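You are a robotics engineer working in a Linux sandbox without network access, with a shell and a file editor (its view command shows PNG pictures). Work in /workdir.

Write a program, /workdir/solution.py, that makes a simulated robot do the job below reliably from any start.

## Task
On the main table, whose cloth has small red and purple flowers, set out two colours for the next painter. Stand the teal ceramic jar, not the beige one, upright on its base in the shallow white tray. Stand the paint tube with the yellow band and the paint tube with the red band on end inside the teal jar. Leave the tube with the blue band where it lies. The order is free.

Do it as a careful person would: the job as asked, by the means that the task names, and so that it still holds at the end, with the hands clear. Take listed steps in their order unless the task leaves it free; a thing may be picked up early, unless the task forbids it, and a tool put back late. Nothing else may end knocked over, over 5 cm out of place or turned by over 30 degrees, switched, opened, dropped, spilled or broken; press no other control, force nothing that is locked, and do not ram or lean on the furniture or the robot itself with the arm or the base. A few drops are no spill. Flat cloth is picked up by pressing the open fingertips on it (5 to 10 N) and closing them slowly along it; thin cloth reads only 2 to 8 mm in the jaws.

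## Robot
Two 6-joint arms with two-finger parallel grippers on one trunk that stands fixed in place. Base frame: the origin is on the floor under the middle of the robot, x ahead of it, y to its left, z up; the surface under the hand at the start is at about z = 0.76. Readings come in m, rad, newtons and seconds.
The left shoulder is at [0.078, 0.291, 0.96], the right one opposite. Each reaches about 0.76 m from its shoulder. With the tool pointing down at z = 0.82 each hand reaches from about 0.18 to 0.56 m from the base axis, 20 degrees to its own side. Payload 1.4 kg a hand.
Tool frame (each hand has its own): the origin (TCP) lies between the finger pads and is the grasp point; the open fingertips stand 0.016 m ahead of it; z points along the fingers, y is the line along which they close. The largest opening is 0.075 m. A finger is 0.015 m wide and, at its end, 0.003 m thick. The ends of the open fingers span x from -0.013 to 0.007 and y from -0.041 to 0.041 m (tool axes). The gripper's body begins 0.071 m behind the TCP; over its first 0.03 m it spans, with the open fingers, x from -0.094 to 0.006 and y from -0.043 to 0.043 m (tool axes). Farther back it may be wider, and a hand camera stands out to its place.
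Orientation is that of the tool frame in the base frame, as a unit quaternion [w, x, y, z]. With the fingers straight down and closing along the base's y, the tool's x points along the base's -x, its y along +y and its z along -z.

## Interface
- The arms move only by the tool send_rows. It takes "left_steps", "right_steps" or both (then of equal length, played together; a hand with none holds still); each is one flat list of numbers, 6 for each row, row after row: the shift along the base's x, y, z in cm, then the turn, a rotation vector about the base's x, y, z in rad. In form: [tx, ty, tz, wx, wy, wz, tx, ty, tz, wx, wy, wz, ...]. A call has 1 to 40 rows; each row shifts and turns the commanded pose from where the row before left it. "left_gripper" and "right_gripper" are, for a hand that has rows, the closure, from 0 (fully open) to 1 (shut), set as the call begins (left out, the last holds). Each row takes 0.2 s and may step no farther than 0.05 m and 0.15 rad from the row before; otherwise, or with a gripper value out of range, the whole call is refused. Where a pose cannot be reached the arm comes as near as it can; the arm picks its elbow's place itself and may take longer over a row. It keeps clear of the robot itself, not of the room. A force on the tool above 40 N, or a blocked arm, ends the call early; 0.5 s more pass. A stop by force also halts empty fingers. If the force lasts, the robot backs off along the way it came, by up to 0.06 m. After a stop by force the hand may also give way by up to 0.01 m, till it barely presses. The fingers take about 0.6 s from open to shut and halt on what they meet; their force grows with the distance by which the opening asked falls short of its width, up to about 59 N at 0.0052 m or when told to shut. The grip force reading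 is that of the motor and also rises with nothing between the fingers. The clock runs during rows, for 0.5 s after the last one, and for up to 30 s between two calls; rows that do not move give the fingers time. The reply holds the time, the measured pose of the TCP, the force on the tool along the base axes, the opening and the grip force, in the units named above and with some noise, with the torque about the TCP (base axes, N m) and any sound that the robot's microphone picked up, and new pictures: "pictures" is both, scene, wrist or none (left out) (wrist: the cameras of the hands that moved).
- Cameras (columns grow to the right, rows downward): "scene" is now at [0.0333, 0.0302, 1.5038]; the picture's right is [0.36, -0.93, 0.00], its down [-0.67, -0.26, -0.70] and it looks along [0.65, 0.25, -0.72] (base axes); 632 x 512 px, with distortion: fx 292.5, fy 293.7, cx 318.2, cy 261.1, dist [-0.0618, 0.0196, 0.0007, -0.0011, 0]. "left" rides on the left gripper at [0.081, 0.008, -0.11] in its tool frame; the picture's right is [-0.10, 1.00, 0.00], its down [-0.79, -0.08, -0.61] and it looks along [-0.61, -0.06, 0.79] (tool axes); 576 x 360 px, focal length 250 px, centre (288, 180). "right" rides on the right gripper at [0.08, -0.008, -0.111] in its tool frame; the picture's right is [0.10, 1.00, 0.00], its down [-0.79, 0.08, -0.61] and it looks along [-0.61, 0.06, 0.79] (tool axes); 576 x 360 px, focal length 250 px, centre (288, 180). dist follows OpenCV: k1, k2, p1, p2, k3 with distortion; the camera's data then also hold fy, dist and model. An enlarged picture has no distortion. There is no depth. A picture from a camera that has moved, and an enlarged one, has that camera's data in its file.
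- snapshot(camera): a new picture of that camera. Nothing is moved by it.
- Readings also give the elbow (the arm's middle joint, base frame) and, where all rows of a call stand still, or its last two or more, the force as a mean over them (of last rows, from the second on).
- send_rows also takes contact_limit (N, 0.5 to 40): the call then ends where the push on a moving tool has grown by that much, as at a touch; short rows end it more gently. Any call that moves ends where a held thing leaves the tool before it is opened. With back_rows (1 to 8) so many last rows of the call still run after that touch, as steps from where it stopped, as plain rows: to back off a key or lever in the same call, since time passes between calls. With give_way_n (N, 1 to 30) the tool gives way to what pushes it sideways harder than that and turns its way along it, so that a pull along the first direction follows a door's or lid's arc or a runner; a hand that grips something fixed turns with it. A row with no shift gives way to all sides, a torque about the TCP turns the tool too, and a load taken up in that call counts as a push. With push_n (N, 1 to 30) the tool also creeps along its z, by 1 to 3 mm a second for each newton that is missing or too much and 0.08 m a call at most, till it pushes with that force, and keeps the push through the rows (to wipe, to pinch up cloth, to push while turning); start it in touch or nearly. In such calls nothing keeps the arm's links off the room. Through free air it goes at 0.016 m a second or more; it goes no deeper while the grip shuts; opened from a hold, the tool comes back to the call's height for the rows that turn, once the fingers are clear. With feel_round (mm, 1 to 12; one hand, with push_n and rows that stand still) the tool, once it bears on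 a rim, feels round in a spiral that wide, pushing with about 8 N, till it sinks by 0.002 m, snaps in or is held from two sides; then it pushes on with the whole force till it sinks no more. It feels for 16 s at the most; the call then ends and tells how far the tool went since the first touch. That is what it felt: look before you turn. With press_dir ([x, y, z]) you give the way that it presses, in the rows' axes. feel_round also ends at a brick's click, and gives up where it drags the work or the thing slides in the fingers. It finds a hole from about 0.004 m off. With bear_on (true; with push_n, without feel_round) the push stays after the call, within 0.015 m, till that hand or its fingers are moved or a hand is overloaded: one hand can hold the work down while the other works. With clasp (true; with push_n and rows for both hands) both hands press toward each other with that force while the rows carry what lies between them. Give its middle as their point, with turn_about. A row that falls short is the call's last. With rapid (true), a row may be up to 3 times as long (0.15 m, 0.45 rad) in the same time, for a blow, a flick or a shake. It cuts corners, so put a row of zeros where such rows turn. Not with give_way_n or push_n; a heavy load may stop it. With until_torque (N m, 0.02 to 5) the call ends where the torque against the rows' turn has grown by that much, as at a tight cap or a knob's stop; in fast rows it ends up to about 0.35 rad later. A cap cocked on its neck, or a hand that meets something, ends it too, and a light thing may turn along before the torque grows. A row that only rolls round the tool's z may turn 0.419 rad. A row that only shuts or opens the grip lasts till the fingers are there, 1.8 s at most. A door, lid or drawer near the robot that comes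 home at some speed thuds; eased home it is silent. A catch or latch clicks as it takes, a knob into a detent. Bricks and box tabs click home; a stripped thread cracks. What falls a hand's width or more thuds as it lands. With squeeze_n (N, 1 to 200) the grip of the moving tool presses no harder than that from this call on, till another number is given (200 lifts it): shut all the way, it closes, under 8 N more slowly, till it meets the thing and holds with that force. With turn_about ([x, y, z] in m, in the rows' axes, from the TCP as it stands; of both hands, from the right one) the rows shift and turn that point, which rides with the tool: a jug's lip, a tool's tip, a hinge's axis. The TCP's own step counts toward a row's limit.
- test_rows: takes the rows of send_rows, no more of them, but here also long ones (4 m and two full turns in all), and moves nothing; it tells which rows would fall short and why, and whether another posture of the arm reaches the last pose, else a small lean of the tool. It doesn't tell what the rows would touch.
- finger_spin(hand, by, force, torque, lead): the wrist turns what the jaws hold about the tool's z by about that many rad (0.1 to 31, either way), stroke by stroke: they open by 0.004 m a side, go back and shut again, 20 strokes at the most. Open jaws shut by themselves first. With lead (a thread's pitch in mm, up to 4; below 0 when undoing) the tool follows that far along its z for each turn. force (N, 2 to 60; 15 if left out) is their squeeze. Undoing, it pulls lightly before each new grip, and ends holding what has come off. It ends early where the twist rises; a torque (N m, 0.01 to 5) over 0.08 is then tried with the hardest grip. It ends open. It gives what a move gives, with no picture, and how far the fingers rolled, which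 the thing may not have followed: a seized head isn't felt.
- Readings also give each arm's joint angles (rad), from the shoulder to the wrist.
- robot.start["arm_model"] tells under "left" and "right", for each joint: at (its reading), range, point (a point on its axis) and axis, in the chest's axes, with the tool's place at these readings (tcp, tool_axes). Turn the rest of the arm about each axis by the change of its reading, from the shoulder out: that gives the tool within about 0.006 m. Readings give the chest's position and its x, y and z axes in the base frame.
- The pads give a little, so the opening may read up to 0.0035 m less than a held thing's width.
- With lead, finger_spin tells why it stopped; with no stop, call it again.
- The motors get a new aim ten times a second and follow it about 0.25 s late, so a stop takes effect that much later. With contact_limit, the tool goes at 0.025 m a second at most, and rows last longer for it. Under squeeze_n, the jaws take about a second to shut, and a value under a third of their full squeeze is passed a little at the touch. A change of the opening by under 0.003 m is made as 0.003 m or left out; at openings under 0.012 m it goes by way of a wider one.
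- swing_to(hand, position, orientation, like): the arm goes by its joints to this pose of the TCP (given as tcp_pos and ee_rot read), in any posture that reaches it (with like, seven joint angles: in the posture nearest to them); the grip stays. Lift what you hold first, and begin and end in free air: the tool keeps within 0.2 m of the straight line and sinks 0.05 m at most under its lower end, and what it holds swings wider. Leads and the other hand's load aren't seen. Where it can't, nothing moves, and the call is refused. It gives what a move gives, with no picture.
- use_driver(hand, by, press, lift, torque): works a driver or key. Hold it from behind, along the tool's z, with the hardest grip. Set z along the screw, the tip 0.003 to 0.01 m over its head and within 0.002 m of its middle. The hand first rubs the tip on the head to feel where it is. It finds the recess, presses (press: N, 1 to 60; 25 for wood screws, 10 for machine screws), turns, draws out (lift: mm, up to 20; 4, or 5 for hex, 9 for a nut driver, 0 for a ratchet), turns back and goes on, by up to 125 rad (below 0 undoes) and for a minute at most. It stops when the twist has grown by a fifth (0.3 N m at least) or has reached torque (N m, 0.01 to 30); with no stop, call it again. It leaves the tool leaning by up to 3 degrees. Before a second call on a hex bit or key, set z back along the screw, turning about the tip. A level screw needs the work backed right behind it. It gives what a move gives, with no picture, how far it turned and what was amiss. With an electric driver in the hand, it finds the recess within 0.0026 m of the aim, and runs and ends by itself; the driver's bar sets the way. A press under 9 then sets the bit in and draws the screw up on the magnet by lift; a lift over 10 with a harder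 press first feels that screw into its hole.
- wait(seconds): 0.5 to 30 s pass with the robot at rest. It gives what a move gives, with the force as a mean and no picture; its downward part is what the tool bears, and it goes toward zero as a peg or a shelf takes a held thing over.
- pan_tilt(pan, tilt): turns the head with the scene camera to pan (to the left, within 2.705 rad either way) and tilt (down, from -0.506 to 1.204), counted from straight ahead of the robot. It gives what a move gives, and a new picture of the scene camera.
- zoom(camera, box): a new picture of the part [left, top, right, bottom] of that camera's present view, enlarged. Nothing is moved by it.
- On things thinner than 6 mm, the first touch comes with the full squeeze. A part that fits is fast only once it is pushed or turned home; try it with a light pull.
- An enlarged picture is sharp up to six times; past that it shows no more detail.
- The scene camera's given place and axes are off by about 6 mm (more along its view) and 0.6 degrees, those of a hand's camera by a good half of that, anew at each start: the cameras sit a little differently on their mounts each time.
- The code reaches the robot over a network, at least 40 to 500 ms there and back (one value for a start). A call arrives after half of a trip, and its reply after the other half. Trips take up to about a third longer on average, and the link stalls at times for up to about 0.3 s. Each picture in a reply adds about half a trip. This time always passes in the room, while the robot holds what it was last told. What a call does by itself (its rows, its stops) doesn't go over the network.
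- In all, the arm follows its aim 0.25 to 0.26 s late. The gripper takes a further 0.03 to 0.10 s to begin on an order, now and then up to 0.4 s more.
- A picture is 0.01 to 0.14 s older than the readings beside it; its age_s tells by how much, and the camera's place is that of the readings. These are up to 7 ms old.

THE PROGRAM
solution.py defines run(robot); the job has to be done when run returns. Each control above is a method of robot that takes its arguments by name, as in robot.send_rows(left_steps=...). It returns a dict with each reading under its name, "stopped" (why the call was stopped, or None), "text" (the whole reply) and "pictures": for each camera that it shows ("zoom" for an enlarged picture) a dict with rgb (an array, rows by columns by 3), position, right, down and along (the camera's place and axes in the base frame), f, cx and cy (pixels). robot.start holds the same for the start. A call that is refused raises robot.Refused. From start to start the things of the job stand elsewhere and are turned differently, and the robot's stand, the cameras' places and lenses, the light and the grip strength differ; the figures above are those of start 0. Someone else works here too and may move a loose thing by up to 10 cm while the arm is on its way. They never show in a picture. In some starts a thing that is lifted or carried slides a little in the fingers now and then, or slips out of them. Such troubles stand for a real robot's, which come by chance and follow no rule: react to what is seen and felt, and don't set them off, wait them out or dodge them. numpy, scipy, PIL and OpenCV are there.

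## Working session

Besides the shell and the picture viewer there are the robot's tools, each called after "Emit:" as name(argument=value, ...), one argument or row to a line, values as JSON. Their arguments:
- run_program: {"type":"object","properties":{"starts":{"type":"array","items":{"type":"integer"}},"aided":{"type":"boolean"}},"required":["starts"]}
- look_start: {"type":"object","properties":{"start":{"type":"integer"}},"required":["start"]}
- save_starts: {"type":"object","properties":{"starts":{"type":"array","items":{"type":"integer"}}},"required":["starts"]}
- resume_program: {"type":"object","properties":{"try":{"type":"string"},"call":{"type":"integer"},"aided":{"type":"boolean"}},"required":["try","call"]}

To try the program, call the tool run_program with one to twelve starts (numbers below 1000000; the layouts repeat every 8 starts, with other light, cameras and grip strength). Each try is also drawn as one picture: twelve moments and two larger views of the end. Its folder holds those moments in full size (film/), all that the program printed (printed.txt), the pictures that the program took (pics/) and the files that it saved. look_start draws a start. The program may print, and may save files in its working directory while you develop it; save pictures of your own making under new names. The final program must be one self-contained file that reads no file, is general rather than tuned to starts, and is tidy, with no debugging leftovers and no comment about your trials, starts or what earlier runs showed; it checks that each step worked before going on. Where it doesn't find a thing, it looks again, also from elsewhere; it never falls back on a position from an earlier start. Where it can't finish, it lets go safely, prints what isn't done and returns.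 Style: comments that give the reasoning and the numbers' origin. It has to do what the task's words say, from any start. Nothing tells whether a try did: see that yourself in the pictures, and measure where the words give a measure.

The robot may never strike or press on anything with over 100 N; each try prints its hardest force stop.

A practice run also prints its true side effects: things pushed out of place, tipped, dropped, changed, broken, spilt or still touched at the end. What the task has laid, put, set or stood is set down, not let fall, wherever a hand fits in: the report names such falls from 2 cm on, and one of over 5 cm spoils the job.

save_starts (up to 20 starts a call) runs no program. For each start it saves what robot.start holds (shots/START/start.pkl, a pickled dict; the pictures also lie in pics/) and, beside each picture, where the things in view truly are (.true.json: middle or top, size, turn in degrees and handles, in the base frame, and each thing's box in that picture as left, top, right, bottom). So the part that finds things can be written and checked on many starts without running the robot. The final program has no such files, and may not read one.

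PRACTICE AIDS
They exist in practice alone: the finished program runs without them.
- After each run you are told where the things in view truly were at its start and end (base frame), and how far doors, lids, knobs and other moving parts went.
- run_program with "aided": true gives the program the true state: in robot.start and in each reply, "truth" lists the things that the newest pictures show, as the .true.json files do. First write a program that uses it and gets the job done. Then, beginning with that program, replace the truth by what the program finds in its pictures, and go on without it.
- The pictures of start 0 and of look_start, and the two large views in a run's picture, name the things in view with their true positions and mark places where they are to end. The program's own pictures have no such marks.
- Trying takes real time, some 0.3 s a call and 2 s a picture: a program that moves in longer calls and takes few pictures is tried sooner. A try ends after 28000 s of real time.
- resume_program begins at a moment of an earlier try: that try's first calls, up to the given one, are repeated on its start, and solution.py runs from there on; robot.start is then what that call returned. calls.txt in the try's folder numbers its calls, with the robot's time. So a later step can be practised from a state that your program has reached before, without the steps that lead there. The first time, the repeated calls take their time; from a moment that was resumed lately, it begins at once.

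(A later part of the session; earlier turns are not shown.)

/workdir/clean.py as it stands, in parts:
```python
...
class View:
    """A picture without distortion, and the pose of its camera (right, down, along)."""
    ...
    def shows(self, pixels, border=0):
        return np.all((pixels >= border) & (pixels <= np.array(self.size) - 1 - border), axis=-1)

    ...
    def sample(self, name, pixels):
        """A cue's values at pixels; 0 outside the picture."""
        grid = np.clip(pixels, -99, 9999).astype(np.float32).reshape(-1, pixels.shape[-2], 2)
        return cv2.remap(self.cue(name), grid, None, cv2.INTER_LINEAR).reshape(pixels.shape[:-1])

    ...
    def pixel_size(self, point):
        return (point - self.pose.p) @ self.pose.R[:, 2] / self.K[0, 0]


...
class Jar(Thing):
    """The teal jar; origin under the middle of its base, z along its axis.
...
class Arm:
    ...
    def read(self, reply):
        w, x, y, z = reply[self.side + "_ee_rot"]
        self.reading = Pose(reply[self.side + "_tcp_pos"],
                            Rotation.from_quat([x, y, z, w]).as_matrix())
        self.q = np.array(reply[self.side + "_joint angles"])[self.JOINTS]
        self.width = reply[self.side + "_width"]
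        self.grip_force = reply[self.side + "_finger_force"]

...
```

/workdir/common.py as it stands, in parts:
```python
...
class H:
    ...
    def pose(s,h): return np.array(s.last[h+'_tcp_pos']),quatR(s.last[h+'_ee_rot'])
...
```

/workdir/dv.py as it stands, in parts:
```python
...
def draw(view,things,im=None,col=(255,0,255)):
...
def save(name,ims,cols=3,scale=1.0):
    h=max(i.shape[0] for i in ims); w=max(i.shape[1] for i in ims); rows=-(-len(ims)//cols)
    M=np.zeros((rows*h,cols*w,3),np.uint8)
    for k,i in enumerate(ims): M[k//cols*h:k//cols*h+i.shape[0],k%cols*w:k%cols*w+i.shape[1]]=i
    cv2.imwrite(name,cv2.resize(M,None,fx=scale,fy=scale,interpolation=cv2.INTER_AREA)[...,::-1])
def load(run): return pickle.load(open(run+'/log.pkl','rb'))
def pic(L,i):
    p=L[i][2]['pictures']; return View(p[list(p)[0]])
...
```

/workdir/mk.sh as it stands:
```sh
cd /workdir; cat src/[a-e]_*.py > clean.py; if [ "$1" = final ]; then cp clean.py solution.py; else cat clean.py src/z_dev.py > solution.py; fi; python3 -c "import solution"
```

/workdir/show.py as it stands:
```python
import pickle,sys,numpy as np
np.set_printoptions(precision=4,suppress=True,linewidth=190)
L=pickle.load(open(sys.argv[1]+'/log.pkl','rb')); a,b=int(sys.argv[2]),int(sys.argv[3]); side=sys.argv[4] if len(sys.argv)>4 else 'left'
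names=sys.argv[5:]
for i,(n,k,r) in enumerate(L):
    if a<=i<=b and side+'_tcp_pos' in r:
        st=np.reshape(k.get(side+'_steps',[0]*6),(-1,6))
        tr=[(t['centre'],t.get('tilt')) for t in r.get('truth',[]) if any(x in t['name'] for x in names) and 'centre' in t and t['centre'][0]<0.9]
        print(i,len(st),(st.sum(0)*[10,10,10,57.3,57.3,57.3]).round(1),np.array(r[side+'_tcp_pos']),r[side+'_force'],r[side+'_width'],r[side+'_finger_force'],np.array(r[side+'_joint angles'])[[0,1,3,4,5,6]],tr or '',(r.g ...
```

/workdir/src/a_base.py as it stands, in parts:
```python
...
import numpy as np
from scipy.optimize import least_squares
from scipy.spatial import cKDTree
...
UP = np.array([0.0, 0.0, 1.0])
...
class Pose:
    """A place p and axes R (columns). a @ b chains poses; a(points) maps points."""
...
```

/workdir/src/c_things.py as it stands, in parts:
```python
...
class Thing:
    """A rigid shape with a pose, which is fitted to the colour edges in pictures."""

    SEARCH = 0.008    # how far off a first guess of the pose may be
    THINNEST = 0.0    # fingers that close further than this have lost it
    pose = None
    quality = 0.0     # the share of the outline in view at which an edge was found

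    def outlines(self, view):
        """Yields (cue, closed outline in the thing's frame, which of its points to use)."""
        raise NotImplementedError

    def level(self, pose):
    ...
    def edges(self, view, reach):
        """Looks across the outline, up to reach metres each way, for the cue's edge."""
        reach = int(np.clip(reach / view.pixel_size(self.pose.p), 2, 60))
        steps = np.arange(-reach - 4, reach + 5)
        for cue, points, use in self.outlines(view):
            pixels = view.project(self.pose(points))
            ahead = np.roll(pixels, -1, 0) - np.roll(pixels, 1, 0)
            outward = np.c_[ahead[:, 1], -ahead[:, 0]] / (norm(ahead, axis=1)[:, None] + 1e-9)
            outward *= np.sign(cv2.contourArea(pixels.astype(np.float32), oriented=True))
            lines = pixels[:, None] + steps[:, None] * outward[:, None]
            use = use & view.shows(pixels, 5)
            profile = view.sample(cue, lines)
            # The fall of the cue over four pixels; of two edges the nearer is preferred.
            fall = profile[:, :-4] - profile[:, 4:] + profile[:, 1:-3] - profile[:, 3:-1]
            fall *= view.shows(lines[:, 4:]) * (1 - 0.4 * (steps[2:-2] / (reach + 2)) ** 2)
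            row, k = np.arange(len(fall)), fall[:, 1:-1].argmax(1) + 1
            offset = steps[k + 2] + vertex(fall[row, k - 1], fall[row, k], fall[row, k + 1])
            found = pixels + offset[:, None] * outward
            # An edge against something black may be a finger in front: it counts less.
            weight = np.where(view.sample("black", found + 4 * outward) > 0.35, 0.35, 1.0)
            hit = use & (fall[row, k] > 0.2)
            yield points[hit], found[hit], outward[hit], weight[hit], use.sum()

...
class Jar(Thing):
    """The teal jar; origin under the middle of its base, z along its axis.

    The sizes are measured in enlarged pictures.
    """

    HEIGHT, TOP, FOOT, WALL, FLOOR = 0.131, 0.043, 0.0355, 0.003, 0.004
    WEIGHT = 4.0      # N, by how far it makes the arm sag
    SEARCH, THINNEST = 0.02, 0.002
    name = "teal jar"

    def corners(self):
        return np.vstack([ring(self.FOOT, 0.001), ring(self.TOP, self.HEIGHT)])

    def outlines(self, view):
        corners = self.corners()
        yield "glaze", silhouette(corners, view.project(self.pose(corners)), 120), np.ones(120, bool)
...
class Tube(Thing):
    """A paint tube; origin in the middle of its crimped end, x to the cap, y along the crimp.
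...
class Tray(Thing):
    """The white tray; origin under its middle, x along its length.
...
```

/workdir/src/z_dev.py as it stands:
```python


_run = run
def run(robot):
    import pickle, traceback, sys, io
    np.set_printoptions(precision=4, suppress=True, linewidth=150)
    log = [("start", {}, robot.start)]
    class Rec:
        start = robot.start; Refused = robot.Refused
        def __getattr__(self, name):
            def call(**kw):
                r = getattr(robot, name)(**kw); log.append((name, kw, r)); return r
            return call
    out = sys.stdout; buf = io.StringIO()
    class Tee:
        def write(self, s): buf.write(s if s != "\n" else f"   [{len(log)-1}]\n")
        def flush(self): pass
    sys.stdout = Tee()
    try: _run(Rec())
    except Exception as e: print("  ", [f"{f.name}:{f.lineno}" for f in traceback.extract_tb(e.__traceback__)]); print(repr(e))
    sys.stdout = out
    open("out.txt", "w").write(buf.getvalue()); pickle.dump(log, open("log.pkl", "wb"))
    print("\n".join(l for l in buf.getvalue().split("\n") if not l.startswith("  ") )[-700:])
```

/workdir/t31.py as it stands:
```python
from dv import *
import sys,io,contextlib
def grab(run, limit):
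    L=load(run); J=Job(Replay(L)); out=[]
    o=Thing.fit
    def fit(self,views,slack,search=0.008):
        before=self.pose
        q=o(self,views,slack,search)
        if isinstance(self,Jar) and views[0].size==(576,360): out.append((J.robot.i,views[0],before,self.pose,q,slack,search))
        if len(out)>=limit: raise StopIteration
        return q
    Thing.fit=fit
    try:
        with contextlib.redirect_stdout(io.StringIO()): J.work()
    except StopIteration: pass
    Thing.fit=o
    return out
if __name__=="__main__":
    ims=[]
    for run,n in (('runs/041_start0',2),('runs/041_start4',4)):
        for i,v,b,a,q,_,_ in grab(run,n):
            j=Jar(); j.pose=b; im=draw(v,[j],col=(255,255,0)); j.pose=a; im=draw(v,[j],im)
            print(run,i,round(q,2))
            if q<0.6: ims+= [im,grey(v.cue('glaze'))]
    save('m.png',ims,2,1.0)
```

View /workdir/m.png

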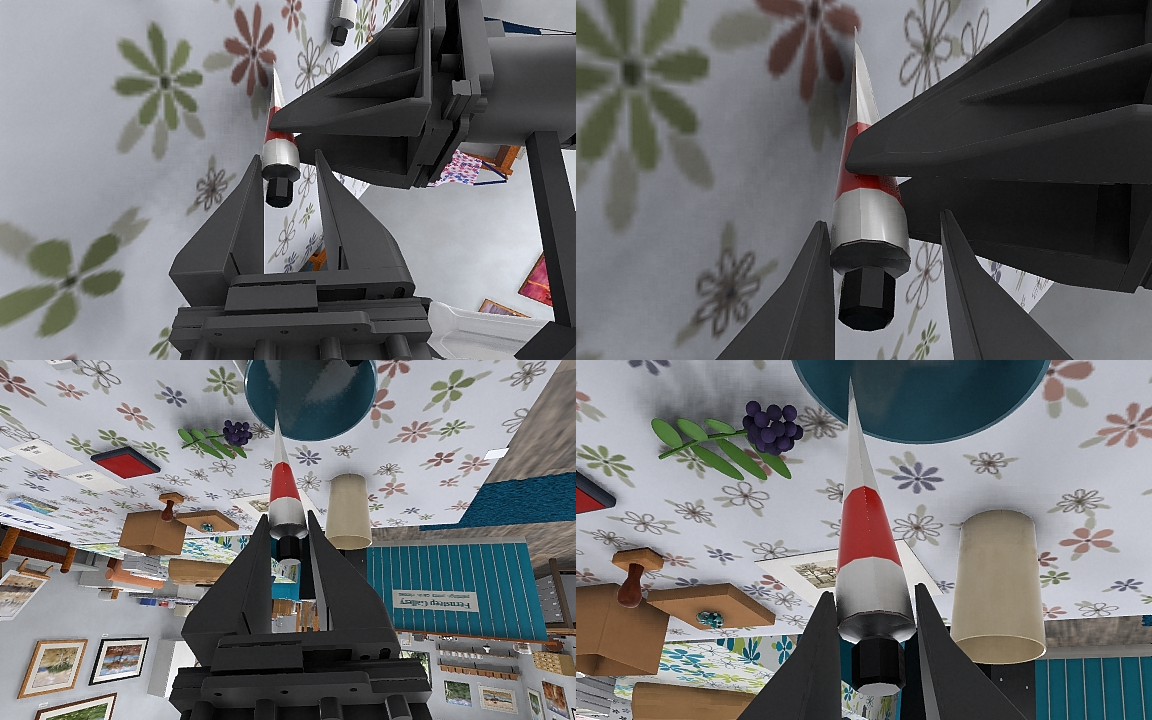

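```bash
cd /workdir && cat > t35.py <<'EOF'
from t31 import *
ims=[]
for run,n in (('runs/046_start2',2),('runs/046_start6',4)):
    for i,v,b,a,q,_,_ in grab(run,n):
        j=Jar(); j.pose=b; im=draw(v,[j],col=(255,255,0)); j.pose=a; im=draw(v,[j],im)
        print(run,i,round(q,2)); ims+= [im]
L=load('runs/044_start2'); ims[4]=pic(L,35).rgb; ims[3]=pic(L,40).rgb
save('m.png',ims,2,1.0)
EOF
python3 t35.py; grep -E "survey|scene|mount" runs/046_start2/out.txt | head -5 | cut -c1-170; python3 show.py runs/046_start2 22 26 left; python3 show.py runs/046_start6 22 26 left
```

```text
runs/046_start2 23 0.94
runs/046_start2 25 0.91
runs/046_start6 23 0.97
runs/046_start6 25 0.85
runs/046_start6 27 0.91
runs/046_start6 31 0.96
  survey tea [783. 160. 826.] 1 0.70; whi [581. 161. 772.] 89 0.67; yel [512. -48. 769.] -175 0.96; red [511. -98. 769.] 177 0.99; blu [ 511. -147.  769.] 170 0.96;   [7]
  mount left [ 5.7 -0.1 -8. ]   [15]
  mount right [ 1.6 -0.  -2.3]   [15]
  survey tea [775. 155. 826.] 9 0.82; whi [577. 157. 772.] 89 0.93; yel [509. -51. 769.] -175 0.97; red [ 509. -100.  769.] 177 0.96; blu [ 508. -149.  769.] 170 0.96;   
  scene [-0.28 -0.21] 1.0135 4   [15]
22 26 [ 431.6 -251.5  -64.    15.3  -51.3  -48.7] [0.6772 0.2179 0.9422] [-5.3, 1.9, 0.5] 0.0449 0.1 [ 0.131  0.672  1.491 -0.171  1.566 -0.003]  
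24 20 [105.  -17.3 -31.6  -0.6  -2.9  -0.2] [0.7858 0.2013 0.9153] [-1.5, 0.5, 0.8] 0.0449 0.0 [0.134 1.248 0.578 0.101 1.566 0.   ]  
26 1 [0. 0. 0. 0. 0. 0.] [0.7858 0.2012 0.9151] [-1.7, 0.7, 0.5] 0.0449 0.1 [0.134 1.248 0.578 0.101 1.566 0.   ]  
22 25 [ 420.  -249.4  -50.1   14.3  -49.4  -47.2] [0.6781 0.2134 0.9552] [-5.1, 1.7, 0.5] 0.0451 0.0 [ 0.138  0.654  1.482 -0.168  1.571  0.005]  
24 19 [100.6 -13.8 -23.2   0.1  -1.2  -0.4] [0.7817 0.1985 0.9386] [-8.8, 1.4, 0.0] 0.0451 0.0 [ 0.138  1.211  0.559  0.157  1.564 -0.003]  
26 8 [ -1.3   2.3 -18.3   0.1   1.2   0.1] [0.7807 0.1996 0.9232] [-5.6, 0.4, 0.8] 0.0451 0.1 [ 0.136  1.225  0.571  0.154  1.562 -0.002]  
```

View /workdir/m.png

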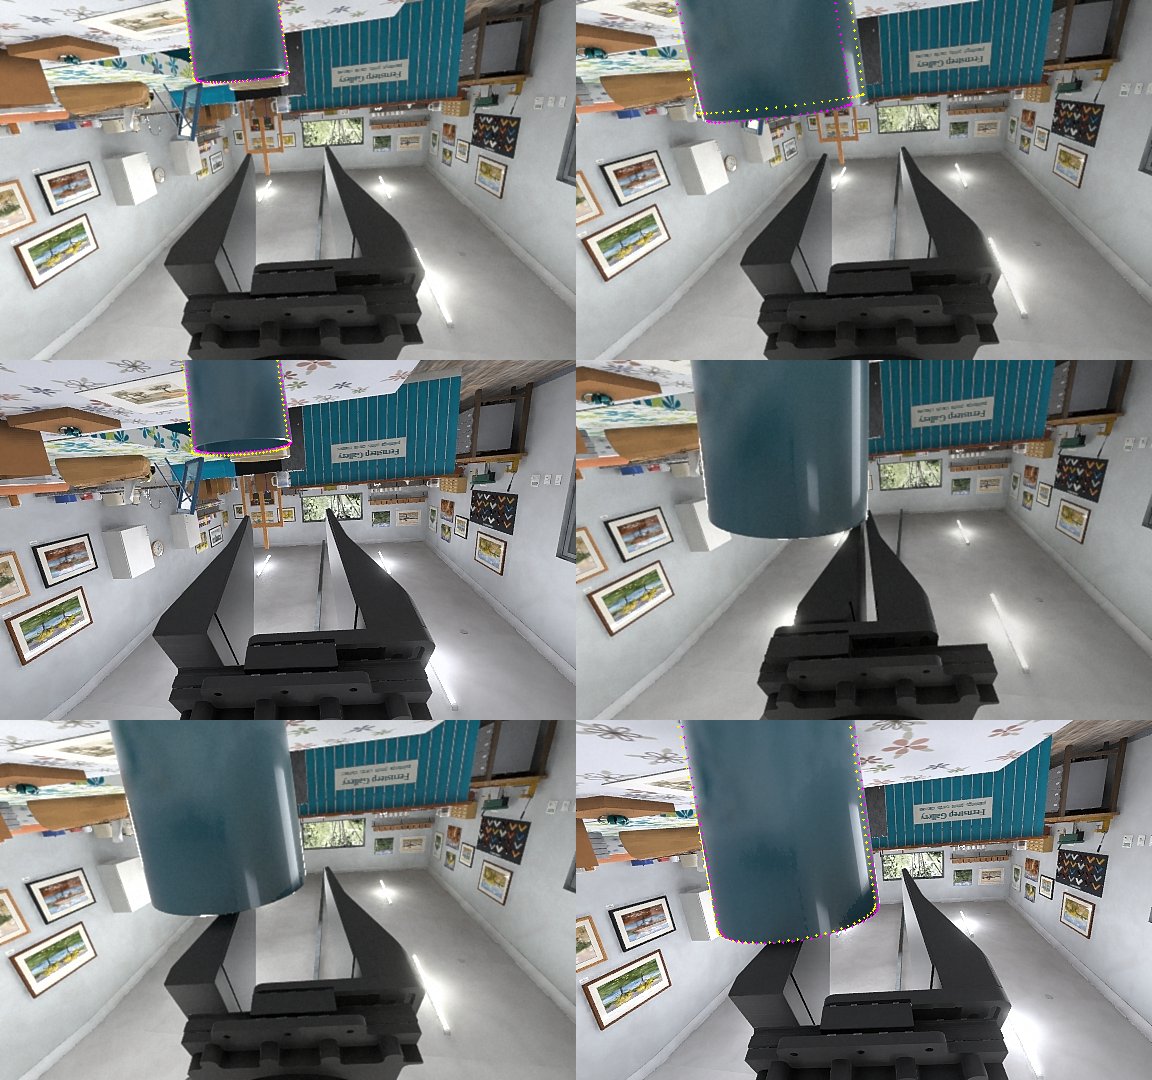

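```bash
cd /workdir && python3 - <<'EOF'
from t31 import *
import pickle
S=[]
for run,n in (('runs/046_start2',2),('runs/046_start6',6)):
    for i,v,b,a,q,sl,se in grab(run,n): S.append((run,i,v.rgb,v.K,v.pose.p,v.pose.R,b.p,b.R,sl,se))
pickle.dump(S,open('jarfits.pkl','wb'))
EOF
python3 - <<'EOF'
s=open('/workdir/src/a_base.py').read()
s=s.replace("from scipy.optimize","from scipy.ndimage import grey_closing\nfrom scipy.optimize")
open('/workdir/src/a_base.py','w').write(s)
s=open('/workdir/src/c_things.py').read()
s=s.replace('''        steps = np.arange(-reach - 4, reach + 5)
''','''        glare = int(self.GLARE / view.pixel_size(self.pose.p)) // 2 * 2 + 1
        steps = np.arange(-reach - 4, reach + 5)
        wider = np.arange(steps[0] - glare, steps[-1] + glare + 1)
''')
s=s.replace('''            lines = pixels[:, None] + steps[:, None] * outward[:, None]
            use = use & view.shows(pixels, 5)
            profile = view.sample(cue, lines)
''','''            lines = pixels[:, None] + wider[:, None] * outward[:, None]
            use = use & view.shows(pixels, 5)
            profile = grey_closing(view.sample(cue, lines), (1, glare))
            lines, profile = lines[:, glare:-glare], profile[:, glare:-glare]
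''')
s=s.replace('''    THINNEST = 0.0    #''','''    GLARE = 0.0       # a gap this wide in its colour is a highlight, not an edge
    THINNEST = 0.0    #''')
s=s.replace("    SEARCH, THINNEST = 0.02, 0.002","    SEARCH, GLARE, THINNEST = 0.02, 0.008, 0.002")
s=s.replace("int(self.GLARE / view.pixel_size(self.pose.p)) // 2 * 2 + 1","int(self.GLARE / max(view.pixel_size(self.pose(UP * 0.1)), 1e-4)) // 2 * 2 + 1")
open('/workdir/src/c_things.py','w').write(s)

s=open('/workdir/src/z_dev.py').read()
s=s.replace('''    out = sys.stdout; buf''','''    fits = []; plain = Thing.fit
    def fit(self, views, slack, search=0.008):
        b = self.pose; q = plain(self, views, slack, search)
        fits.append(dict(call=len(log) - 1, name=self.name, views=[(v.rgb, v.K, v.pose.p, v.pose.R) for v in views], before=(b.p, b.R), after=(self.pose.p, self.pose.R), slack=slack, search=search, q=q, by=sys._getframe(1).f_code.co_name))
        return q
    Thing.fit = fit
    out = sys.stdout; buf''')
s=s.replace('''pickle.dump(log, open("log.pkl", "wb"))''','''log[0][1]["fits"] = fits; pickle.dump(log, open("log.pkl", "wb"))''')
open('/workdir/src/z_dev.py','w').write(s)
EOF
cat >> dv.py <<'EOF'
def mkview(rgb,K,p,R):
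    v=View.__new__(View); v.rgb,v.K,v.pose,v.size,v.cues=rgb,K,Pose(p,R),rgb.shape[1::-1],{}; return v
def mkthing(name): return Jar() if 'jar' in name else Tray() if 'tray' in name else Tube(name.split()[0])
def fits(run): return load(run)[0][1]['fits']
def showfit(f,k=-1):
    v=mkview(*f['views'][k]); t=mkthing(f['name']); t.pose=Pose(*f['before']); im=draw(v,[t],col=(255,255,0)); t.pose=Pose(*f['after']); return draw(v,[t],im)
EOF
bash mk.sh; python3 - <<'EOF'
from dv import *
for run,i,rgb,K,p,R,bp,bR,sl,se in pickle.load(open('jarfits.pkl','rb')):
    o=[]
    for g in (0,0.005,0.008,0.012):
        j=Jar(); j.GLARE=g; j.pose=Pose(bp,bR); q=j.fit([mkview(rgb,K,p,R)],sl,se); o.append(f"{q:.2f} {(1000*(bp-j.pose.p)).round(1)}")
    print(run[-6:],i,*o)
EOF
du -sh runs; df -h . | tail -1
```

```text
start2 23 0.94 [-9.7  2.5  0.9] 0.85 [-9.6  2.4  1.1] 0.65 [-9.5  2.5  0.9] 0.63 [-9.8  2.7  1. ]
start2 25 0.91 [-16.7  11.2  -5.8] 0.89 [-17.9  11.8  -5.9] 0.92 [-4.7 -0.1 -4.2] 0.75 [-4.7 -0.  -4.2]
start6 23 0.97 [-4.1 -1.4  2.7] 0.94 [-4.5 -1.3  2.8] 0.85 [-4.5 -1.3  3. ] 0.74 [-4.5 -1.2  3.1]
start6 25 0.85 [-0.1 -1.4 -1.4] 0.62 [-0.1 -1.5 -1.1] 0.58 [-1.1 -1.2 -1.1] 0.55 [-3. -1. -1.]
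start6 27 0.91 [-0.  -1.6  0.4] 0.82 [-1.6 -1.3  0.3] 0.81 [-1.7 -1.1  0.3] 0.67 [-1.9 -1.   0.3]
start6 31 0.96 [ 0.2 -1.8 -0.3] 0.96 [-0.1 -1.7 -0.4] 0.96 [-0.2 -1.6 -0.5] 0.91 [-0.3 -1.6 -0.5]
start6 36 0.99 [-3.5 -0.5  0.4] 0.95 [-4.8 -0.5 -0.1] 0.95 [-5.5 -0.1 -0.4] 0.86 [-6.2  0.4 -0.7]
start6 40 1.00 [0.4 0.6 0.1] 0.85 [0.4 0.8 0.1] 0.85 [0.3 1.1 0.1] 0.85 [0.2 1.2 0. ]
1.9G	runs
/dev/vda        252G  3.6G   78G   5% /
```

```bash
cd /workdir && wc -l src/*.py && cat mk.sh && cat src/a_base.py src/b_view.py
```

```text
   84 src/a_base.py
  162 src/b_view.py
  290 src/c_things.py
  378 src/d_arm.py
  579 src/e_job.py
   29 src/z_dev.py
 1522 total
cd /workdir; cat src/[a-e]_*.py > clean.py; if [ "$1" = final ]; then cp clean.py solution.py; else cat clean.py src/z_dev.py > solution.py; fi; python3 -c "import solution"
import copy
import itertools

import cv2
import numpy as np
from scipy.ndimage import grey_closing
from scipy.optimize import least_squares
from scipy.spatial import cKDTree
from scipy.spatial.transform import Rotation

TABLE = 0.76                      # height of the cloth, from the robot's data sheet
UP = np.array([0.0, 0.0, 1.0])
HANDS = ("left", "right")
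deg = np.radians
norm = np.linalg.norm


class Retry(Exception):
    """A step did not work out; the table is looked at afresh before another go."""


# ---------------------------------------------------------------- geometry

def unit(v):
    return np.asarray(v, float) / norm(v)


def turn(rotvec):
    return cv2.Rodrigues(np.asarray(rotvec, float))[0]


def rotvec(R):
    return Rotation.from_matrix(R).as_rotvec()


def heading(angle):
    return np.array([np.cos(angle), np.sin(angle), 0.0])


def bearing(v):
    return np.arctan2(v[1], v[0])


def aligning(direction, to):
    """The least turn that brings one direction onto another."""
    return Rotation.align_vectors([to], [direction])[0].as_matrix()


class Pose:
    """A place p and axes R (columns). a @ b chains poses; a(points) maps points."""

    def __init__(self, p=(0, 0, 0), R=np.eye(3)):
        self.p, self.R = np.array(p, float), np.array(R, float)

    def __call__(self, points):
        return np.asarray(points, float) @ self.R.T + self.p

    def __matmul__(self, other):
        return Pose(self(other.p), self.R @ other.R)

    def inv(self):
        return Pose(-self.R.T @ self.p, self.R.T)

    def moved(self, shift, spin=(0, 0, 0)):
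        return Pose(self.p + shift, turn(spin) @ self.R)

    def plus(self, step):
        return self.moved(step[:3], step[3:])

    def minus(self, other):
        """The shift and turn (base axes) that lead from other to this pose."""
        return np.r_[self.p - other.p, rotvec(self.R @ other.R.T)]


def tool_axes(azimuth, tilt, side=0.0):
    """Fingers down, swung by tilt towards azimuth and by side round that direction."""
    return turn(UP * azimuth) @ turn([side, 0, 0]) @ turn([0, -tilt, 0]) @ np.diag([-1.0, 1, -1])


def ring(radius, z, count=48):
    a = np.linspace(0, 2 * np.pi, count, endpoint=False)
    return np.c_[radius * np.cos(a), radius * np.sin(a), np.full(count, z)]


# ---------------------------------------------------------------- pictures

class View:
    """A picture without distortion, and the pose of its camera (right, down, along)."""

    def __init__(self, picture):
        axes = np.c_[picture["right"], picture["down"], picture["along"]]
        self.pose = Pose(picture["position"], Rotation.from_matrix(axes).as_matrix())
        self.K = np.array([[picture["f"], 0, picture["cx"] - 0.5],
                           [0, picture.get("fy", picture["f"]), picture["cy"] - 0.5],
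                           [0, 0, 1]])
        self.rgb = np.ascontiguousarray(picture["rgb"])
        if picture.get("dist") is not None:
            self.rgb = cv2.undistort(self.rgb, self.K, np.array(picture["dist"], float))
        self.size = self.rgb.shape[1::-1]
        self.cues = {}

    def project(self, points):
        d = (np.asarray(points) - self.pose.p) @ self.pose.R @ self.K.T
        return d[..., :2] / np.maximum(d[..., 2:], 1e-3)

    def shows(self, pixels, border=0):
        return np.all((pixels >= border) & (pixels <= np.array(self.size) - 1 - border), axis=-1)

    def rays(self, pixels):
        pixels = np.asarray(pixels, float)
        ones = np.ones(pixels.shape[:-1] + (1,))
        return np.concatenate([pixels, ones], -1) @ np.linalg.inv(self.K).T @ self.pose.R.T

    def at_height(self, pixels, z):
        d = self.rays(pixels)
        return self.pose.p + d * (z - self.pose.p[2]) / d[..., 2:]

    def homography(self, z):
        """From (x, y) on the level plane at height z to pixels."""
        return self.K @ self.pose.R.T @ np.c_[[1, 0, 0], [0, 1, 0], UP * z - self.pose.p]

    def cue(self, name):
        """How much each pixel shows a colour, 0 to about 1, whatever the light."""
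        if not self.cues:
            rgb = cv2.GaussianBlur(self.rgb.astype(np.float32), (0, 0), 0.8)
            # The bright, nearly grey pixels are cloth or wall: they give white.
            flat = rgb[::4, ::4].reshape(-1, 3)
            low, high = flat.min(1), flat.max(1)
            pale = flat[(low >= np.percentile(low, 70)) & (high < 1.35 * low + 5)]
            rgb /= np.median(pale, 0) if len(pale) > 50 else np.percentile(high, 90)
            r, g, b = cv2.split(rgb)
            top = rgb.max(2)
            scale = np.maximum(top, 0.3)          # no colour is read from dark noise
            self.cues = {"red": (r - np.maximum(g, b) - np.abs(g - b)) / scale,
                         "yellow": (np.minimum(r, g) - b - np.abs(r - g)) / scale,
                         "blue": (b - np.maximum(r, g)) / scale,
                         "teal": (np.minimum(g, b) - r) / scale / 0.2,
                         "black": 1 - top / 0.6}
            self.cues = {k: np.clip(c, 0, 1) for k, c in self.cues.items()}
            self.cues["white"] = rgb.min(2)
            # Where the jar's glaze mirrors something white it is hardly teal, but still dark.
            self.cues["glaze"] = 0.6 * (self.cues["teal"] + np.clip(1 - rgb.min(2), 0, 0.6))
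        return self.cues[name]

    def sample(self, name, pixels):
        """A cue's values at pixels; 0 outside the picture."""
        grid = np.clip(pixels, -99, 9999).astype(np.float32).reshape(-1, pixels.shape[-2], 2)
        return cv2.remap(self.cue(name), grid, None, cv2.INTER_LINEAR).reshape(pixels.shape[:-1])

    def blobs(self, name, level):
        """Middles and areas (pixels) of the patches of a colour."""
        mask = cv2.morphologyEx((self.cue(name) > level).astype(np.uint8), cv2.MORPH_CLOSE,
                                np.ones((5, 5), np.uint8))
        _, _, stats, middles = cv2.connectedComponentsWithStats(mask)
        return zip(middles[1:], stats[1:, cv2.CC_STAT_AREA])

    def pixel_size(self, point):
        return (point - self.pose.p) @ self.pose.R[:, 2] / self.K[0, 0]


def vertex(a, b, c):
    """Where the parabola through three equally spaced values peaks, from the middle one."""
    return np.clip((a - c) / (2 * (a - 2 * b + c) - 1e-9), -0.5, 0.5)


class Cloth:
    """A flat map of the flowered cloth, by which a hand's camera finds its true pose."""

    CELLS = np.array([[0, 0.001, 0.15], [0.001, 0, -0.65], [0, 0, 1]])   # 1 mm a cell
    SIZE = (1300, 1000)

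    def __init__(self, views):
        self.map = np.zeros(self.SIZE[::-1], np.float32)
        self.known = np.zeros(self.SIZE[::-1], np.uint8)
        for view in views:
            grey = view.cue("white")
            warped, inside = (self.from_above(view, a, TABLE) for a in (grey, np.ones_like(grey)))
            blend = cv2.distanceTransform((inside > 0.999).astype(np.uint8), cv2.DIST_L2, 3) / 20
            blend = np.where(self.known, np.minimum(blend, 1), blend > 0)
            self.map += blend * (warped - self.map)
            self.known |= inside > 0.999

    @classmethod
    def from_above(cls, view, image, z):
        return cv2.warpPerspective(image, view.homography(z) @ cls.CELLS, cls.SIZE,
                                   flags=cv2.INTER_LINEAR | cv2.WARP_INVERSE_MAP)

    def cut_out(self, view, points):
        """Forget the part of the map that a thing hides in view: it is not flat cloth."""
        shadow = view.at_height(view.project(points), TABLE)
        cells = np.c_[shadow[:, :2], np.ones(len(shadow))] @ np.linalg.inv(self.CELLS).T
        cv2.fillConvexPoly(self.known, cv2.convexHull(cells[:, :2].astype(np.int32)), 0)

    def match(self, view, scale, half, reach):
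        """Points of the cloth, and the pixels at which view shows them."""
        back = np.linalg.inv(view.homography(TABLE) @ self.CELLS)
        expected, known = (cv2.warpPerspective(a, back, view.size,
                                               flags=cv2.INTER_LINEAR | cv2.WARP_INVERSE_MAP)
                           for a in (self.map, self.known.astype(np.float32)))
        rays = view.rays(np.dstack(np.meshgrid(*map(np.arange, view.size))))
        known *= rays[..., 2] < -0.2 * norm(rays, axis=2)    # not at a grazing angle
        seen, expected, known = (
            cv2.resize(a, None, fx=scale, fy=scale, interpolation=cv2.INTER_AREA)
            for a in (view.cue("white"), expected, known))
        usable = cv2.erode((known > 0.99).astype(np.uint8), np.ones((2 * half + 1,) * 2, np.uint8),
                           borderValue=0)
        corners = cv2.goodFeaturesToTrack(expected, 250, 0.02, 0.8 * half, mask=usable,
                                          blockSize=half)
        pairs = []
        for x, y in [] if corners is None else corners[:, 0].astype(int):
            x0, y0 = max(x - half - reach, 0), max(y - half - reach, 0)
            score = cv2.matchTemplate(seen[y0:y + half + reach + 1, x0:x + half + reach + 1],
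                                      expected[y - half:y + half + 1, x - half:x + half + 1],
                                      cv2.TM_CCOEFF_NORMED)
            _, best, _, (i, j) = cv2.minMaxLoc(score)
            if best > 0.75 and 0 < i < score.shape[1] - 1 and 0 < j < score.shape[0] - 1:
                pairs.append([[x, y], [x0 + half + i + vertex(*score[j, i - 1:i + 2]),
                                       y0 + half + j + vertex(*score[j - 1:j + 2, i])]])
        pairs = (np.reshape(pairs, (-1, 2, 2)) + 0.5) / scale - 0.5
        return view.at_height(pairs[:, 0], TABLE), pairs[:, 1]

    def locate(self, view):
        """Put view.pose right. Returns the matches, or None if too little cloth shows."""
        guess, trial = view.pose, copy.copy(view)

        def misfit(step):
            trial.pose = guess.plus(step)
            return np.r_[(trial.project(points) - pixels).ravel(), step[:3] / 0.02, step[3:] / 0.1]

        # The first search spans 56 px, which is 12 degrees; then the fine ones follow.
        for scale, half, reach in ((0.5, 10, 28), (1, 13, 7), (1, 13, 3)):
            points, pixels = self.match(trial, scale, half, reach)
            if len(points) >= 8 and scale < 1:
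                agree = cv2.findHomography(trial.project(points), pixels, cv2.RANSAC, 3.0)[1]
                points, pixels = points[agree.ravel() > 0], pixels[agree.ravel() > 0]
            if len(points) < 8:
                return None
            step = least_squares(misfit, trial.pose.minus(guess), loss="cauchy",
                                 f_scale=0.5 / scale ** 2, x_scale=[1, 1, 1, 4, 4, 4]).x
            good = norm(misfit(step)[:-6].reshape(-1, 2), axis=1) < 1.2
        if good.sum() < 20 or np.ptp(pixels[good, 0]) < 200:
            return None
        view.pose = trial.pose
        return points[good], pixels[good]
```

```bash
cd /workdir && cat src/c_things.py
```

```text
# ---------------------------------------------------------------- the things

def along_outline(corners, count):
    """Points spread evenly along a closed outline."""
    closed = np.vstack([corners, corners[:1]])
    run = np.r_[0, np.cumsum(norm(np.diff(closed, axis=0), axis=1))]
    at = np.linspace(0, run[-1], count, endpoint=False)
    return np.stack([np.interp(at, run, c) for c in closed.T], 1)


def silhouette(points, pixels, count):
    hull = cv2.convexHull(pixels.astype(np.float32), returnPoints=False).ravel()
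    return along_outline(points[hull], count)


class Thing:
    """A rigid shape with a pose, which is fitted to the colour edges in pictures."""

    SEARCH = 0.008    # how far off a first guess of the pose may be
    GLARE = 0.0       # a gap this wide in its colour is a highlight, not an edge
    THINNEST = 0.0    # fingers that close further than this have lost it
    pose = None
    quality = 0.0     # the share of the outline in view at which an edge was found

    def outlines(self, view):
        """Yields (cue, closed outline in the thing's frame, which of its points to use)."""
        raise NotImplementedError

    def level(self, pose):
        """The like pose in which it rests on the cloth."""
        return Pose([*pose.p[:2], TABLE], turn(UP * bearing(pose.R[:, 0])))

    def edges(self, view, reach):
        """Looks across the outline, up to reach metres each way, for the cue's edge."""
        reach = int(np.clip(reach / view.pixel_size(self.pose.p), 2, 60))
        glare = int(self.GLARE / max(view.pixel_size(self.pose(UP * 0.1)), 1e-4)) // 2 * 2 + 1
        steps = np.arange(-reach - 4, reach + 5)
        wider = np.arange(steps[0] - glare, steps[-1] + glare + 1)
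        for cue, points, use in self.outlines(view):
            pixels = view.project(self.pose(points))
            ahead = np.roll(pixels, -1, 0) - np.roll(pixels, 1, 0)
            outward = np.c_[ahead[:, 1], -ahead[:, 0]] / (norm(ahead, axis=1)[:, None] + 1e-9)
            outward *= np.sign(cv2.contourArea(pixels.astype(np.float32), oriented=True))
            lines = pixels[:, None] + wider[:, None] * outward[:, None]
            use = use & view.shows(pixels, 5)
            profile = grey_closing(view.sample(cue, lines), (1, glare))
            lines, profile = lines[:, glare:-glare], profile[:, glare:-glare]
            # The fall of the cue over four pixels; of two edges the nearer is preferred.
            fall = profile[:, :-4] - profile[:, 4:] + profile[:, 1:-3] - profile[:, 3:-1]
            fall *= view.shows(lines[:, 4:]) * (1 - 0.4 * (steps[2:-2] / (reach + 2)) ** 2)
            row, k = np.arange(len(fall)), fall[:, 1:-1].argmax(1) + 1
            offset = steps[k + 2] + vertex(fall[row, k - 1], fall[row, k], fall[row, k + 1])
            found = pixels + offset[:, None] * outward
            # An edge against something black may be a finger in front: it counts less.
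            weight = np.where(view.sample("black", found + 4 * outward) > 0.35, 0.35, 1.0)
            hit = use & (fall[row, k] > 0.2)
            yield points[hit], found[hit], outward[hit], weight[hit], use.sum()

    def fit(self, views, slack, search=0.008):
        """Fits the pose to edges that lie up to `search` metres from where it has them.

        slack: how far it may be expected to shift and turn, along and about the base axes.
        """
        start, slack = self.pose, np.array(slack, float) + 1e-9
        x = np.zeros(6)

        def gaps(pose):
            return np.concatenate([((view.project(pose(points)) - found) * outward).sum(1)
                                   * view.pixel_size(start.p)
                                   for view, points, found, outward, _, _ in edges])

        def misfit(x):
            # Cauchy's loss, so that false and hidden edges have little say.
            gap = gaps(start.plus(x * slack)) / (0.25 * reach)
            return np.r_[weight * np.sign(gap) * np.sqrt(np.log1p(gap ** 2)), 0.5 * x]

        self.quality = 0.0
        for reach in np.geomspace(search, 0.0015, 5):
            edges = [(view,) + e for view in views for e in self.edges(view, reach)]
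            if sum(len(e[1]) for e in edges) < 12:
                self.pose = start
                return 0.0
            weight = np.concatenate([e[4] for e in edges])
            x = least_squares(misfit, x, method="lm", max_nfev=100).x
            self.pose = start.plus(x * slack)
        self.quality = (np.abs(gaps(self.pose)) < 0.0012).sum() / sum(e[5] for e in edges)
        return self.quality


ON_TABLE = (0.03, 0.03, 0, 0, 0, 0.5)      # slack of a thing that rests on a level top


class Jar(Thing):
    """The teal jar; origin under the middle of its base, z along its axis.

    The sizes are measured in enlarged pictures.
    """

    HEIGHT, TOP, FOOT, WALL, FLOOR = 0.131, 0.043, 0.0355, 0.003, 0.004
    WEIGHT = 4.0      # N, by how far it makes the arm sag
    SEARCH, GLARE, THINNEST = 0.02, 0.008, 0.002
    name = "teal jar"

    def corners(self):
        return np.vstack([ring(self.FOOT, 0.001), ring(self.TOP, self.HEIGHT)])

    def outlines(self, view):
        corners = self.corners()
        yield "glaze", silhouette(corners, view.project(self.pose(corners)), 120), np.ones(120, bool)
        # Seen from above, the near rim parts the dark inside from the paler outside.
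        eye, rim = self.pose.inv()(view.pose.p), ring(self.TOP - 0.0015, self.HEIGHT, 60)
        if eye[2] - self.HEIGHT > 0.3 * norm(eye[:2]):
            yield "glaze", rim, rim[:, :2] @ unit(eye[:2]) > 0.4 * self.TOP

    def radius(self, height):
        return np.interp(height, (0, self.HEIGHT), (self.FOOT, self.TOP))

    def surface(self):
        return np.vstack([ring(self.radius(z), z) for z in np.linspace(0, self.HEIGHT, 24)])

    def middle(self):
        return self.pose(UP * self.HEIGHT / 2)

    def guesses(self, view):
        for pixel, area in view.blobs("teal", 0.45):
            spot = view.at_height(pixel, TABLE + self.HEIGHT / 2)
            if 0.3 < area * view.pixel_size(spot) ** 2 / (2 * self.TOP * self.HEIGHT) < 2:
                yield Pose(spot - UP * self.HEIGHT / 2)


class Tube(Thing):
    """A paint tube; origin in the middle of its crimped end, x to the cap, y along the crimp.

    The sizes are measured in enlarged pictures. The body is round at the shoulder and
    flattens evenly into the crimp.
    """

    LENGTH, SHOULDER, BAND, CAP = 0.104, 0.084, (0.043, 0.0663), (0.0895, 0.102)
    RADIUS, CAP_RADIUS, CRIMP = 0.011, 0.007, (0.017, 0.001)
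    THINNEST = 0.011
    REST, SLOPE = 0.005, deg(4)      # lying, it rests on its shoulder and its crimp

    def __init__(self, colour):
        self.colour, self.name = colour, colour + " tube"

    def section(self, s, angles=np.linspace(0, 2 * np.pi, 48, endpoint=False)):
        wide, thick = (np.interp(s, (0.004, self.SHOULDER), (c, self.RADIUS)) for c in self.CRIMP)
        return np.c_[np.full(len(angles), s), wide * np.cos(angles), thick * np.sin(angles)]

    def cap(self):
        return np.vstack([ring(self.CAP_RADIUS, s, 16)[:, [2, 0, 1]] for s in self.CAP])

    def corners(self):
        return np.vstack([self.section(0), self.section(self.SHOULDER), self.cap()])

    def surface(self):
        return np.vstack([self.section(s)[::3] for s in np.linspace(0, self.SHOULDER, 18)]
                         + [self.cap()])

    def middle(self):
        return self.pose([np.mean(self.BAND), 0, 0])

    def outlines(self, view):
        near, far = (self.section(s) for s in self.BAND)
        normal = np.cross(np.roll(near + far, -1, 0) - np.roll(near + far, 1, 0), far - near)
        facing = ((self.pose.inv()(view.pose.p) - near) * normal).sum(1) > 0
        if 8 < facing.sum() < len(facing):
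            first = np.flatnonzero(facing & ~np.roll(facing, 1))[0]
            arc = (first + np.arange(facing.sum())) % len(facing)
            yield (self.colour, along_outline(np.vstack([near[arc], far[arc[::-1]]]), 60),
                   np.ones(60, bool))
        # The cap has a clear edge only where it stands out past the body.
        cap = silhouette(self.cap(), view.project(self.pose(self.cap())), 36)
        body = view.project(self.pose(self.corners()[:96])).astype(np.float32)
        body = cv2.convexHull(body)
        yield "black", cap, np.array([cv2.pointPolygonTest(body, tuple(p), True) < -2
                                      for p in view.project(self.pose(cap))])

    def lying(self, spot, yaw):
        """The pose of a tube that lies with its band at spot, the cap towards yaw."""
        R = turn(UP * yaw) @ turn([0, -self.SLOPE, 0])
        return Pose([*(spot - R[:, 0] * np.mean(self.BAND))[:2], TABLE + self.REST], R)

    def level(self, pose):
        return self.lying(pose([np.mean(self.BAND), 0, 0]), bearing(pose.R[:, 0]))

    def guesses(self, view):
        # Points on the upper side: the band, the white label on both sides of it, the cap.
        top = np.linspace(0.25, 0.75, 5) * np.pi
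        band = np.vstack([self.section(s, top) for s in (0.047, 0.055, 0.062)])
        label = np.vstack([self.section(s, top) for s in (0.012, 0.03, 0.072, 0.078)])
        cap = np.c_[np.linspace(0.093, 0.101, 5), np.zeros(5), np.zeros(5)]
        # Glare splits the band at a high level, flowers join it at a low one: try both.
        for pixel, area in [b for level in (0.28, 0.48) for b in view.blobs(self.colour, level)]:
            spot = view.at_height(pixel, TABLE + 0.013)
            if 0.25 < area * view.pixel_size(spot) ** 2 / 0.025 ** 2 < 1.5:
                poses = [self.lying(spot, yaw) for yaw in deg(np.arange(0, 360, 5))]
                black, white, colour = (
                    view.sample(cue, view.project([p(points) for p in poses])).clip(0, most).mean(1)
                    for cue, points, most in (("black", cap, 0.6), ("white", label, 0.9),
                                              (self.colour, band, 0.5)))
                best = np.argmax(black + white + colour)
                if black[best] > 0.3 and white[best] > 0.55 and colour[best] > 0.3:
                    yield poses[best]


class Tray(Thing):
    """The white tray; origin under its middle, x along its length.

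    White on white, it is known by its rim: a thin bright line above shaded walls.
    The sizes are those of that line, measured in enlarged pictures.
    """

    HALF, HEIGHT, FLOOR = np.array([0.0981, 0.0681]), 0.025, 0.003
    INSIDE = np.array([0.09, 0.06])      # half the floor's length and width
    name = "white tray"

    def corners(self):
        x, y = self.HALF + 0.002
        return np.array(list(itertools.product((-x, x), (-y, y), (0, self.HEIGHT))))

    def surface(self):
        rim = along_outline(self.corners()[[1, 3, 7, 5]], 140)
        return np.vstack([rim - UP * drop for drop in (0, 0.008, 0.016)])

    def middle(self):
        return self.pose(UP * self.HEIGHT / 2)

    def rim(self, count):
        """Points on the straight parts of the rim, and the outward direction at each."""
        points, outward = [], []
        for axis, sign in itertools.product((0, 1), (-1, 1)):
            side = np.full((count, 3), self.HEIGHT)
            side[:, axis] = sign * self.HALF[axis]
            side[:, 1 - axis] = np.linspace(-1, 1, count) * (self.HALF[1 - axis] - 0.015)
            points.append(side)
            outward.append(np.tile(sign * np.eye(3)[axis], (count, 1)))
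        return np.vstack(points), np.vstack(outward)

    def edges(self, view, reach):
        points, outward = self.rim(25)
        step = 0.0005
        offsets = np.arange(-round(reach / step) - 7, round(reach / step) + 8) * step
        lines = view.project(self.pose(points[:, None] + offsets[:, None] * outward[:, None]))
        profile = view.sample("white", lines)
        ridge = profile[:, 6:-6] - np.maximum(profile[:, :-12], profile[:, 12:])
        row, k = np.arange(len(ridge)), ridge[:, 1:-1].argmax(1) + 1
        found = lines[row, k + 6]
        across = view.project(self.pose(points + 0.001 * np.cross(UP, outward)))
        across -= view.project(self.pose(points))
        normal = np.c_[across[:, 1], -across[:, 0]] / (norm(across, axis=1)[:, None] + 1e-9)
        use = view.shows(found, 5)
        hit = use & (ridge[row, k] > 0.03)
        yield points[hit], found[hit], normal[hit], np.ones(hit.sum()), use.sum()

    def seen_scale(self, view):
        """The tray's size as view shows it, over its true size; None if a side is hidden."""
        points, found = next(self.edges(view, 0.005))[:2]
        found = self.pose.inv()(view.at_height(found, TABLE + self.HEIGHT))
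        sides = [sign * found[points[:, axis] == sign * self.HALF[axis], axis]
                 for axis, sign in itertools.product((0, 1), (-1, 1))]
        if min(map(len, sides)) < 8:
            return None
        return sum(map(np.median, sides)) / (2 * self.HALF.sum())

    def guesses(self, view):
        """The best places for a rectangle of thin bright lines with a plain inside."""
        grey = Cloth.from_above(view, view.cue("white"), TABLE + self.HEIGHT)
        ridge = cv2.morphologyEx(grey, cv2.MORPH_TOPHAT, np.ones((7, 7), np.uint8))
        ink = cv2.morphologyEx(grey, cv2.MORPH_BLACKHAT, np.ones((15, 15), np.uint8))
        ridge, ink = (cv2.resize(np.minimum(a / 0.12, 1), None, fx=0.25, fy=0.25,
                                 interpolation=cv2.INTER_AREA) for a in (ridge, ink))
        points = self.rim(60)[0]
        inside = np.array(list(itertools.product(*(np.arange(0.025 - h, h - 0.025, 0.003)
                                                   for h in self.HALF), [0])))
        found = []
        for yaw in deg(np.arange(0, 180, 3)):
            score = 0
            for image, where, sign in ((ridge, points, 1), (ink, inside, -1)):
                kernel = np.zeros((65, 65), np.float32)      # cells of 4 mm
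                cells = np.rint(where @ turn(UP * yaw).T / 0.004).astype(int) + 32
                kernel[cells[:, 0], cells[:, 1]] = 1
                score = score + sign * cv2.filter2D(image, -1, kernel / kernel.sum())
            _, best, _, cell = cv2.minMaxLoc(score)
            spot = Cloth.CELLS @ [4 * cell[0] + 1.5, 4 * cell[1] + 1.5, 1]
            found.append((best, Pose([spot[0], spot[1], TABLE], turn(UP * yaw))))
        for _, pose in sorted(found, key=lambda f: -f[0])[:3]:
            yield pose
```

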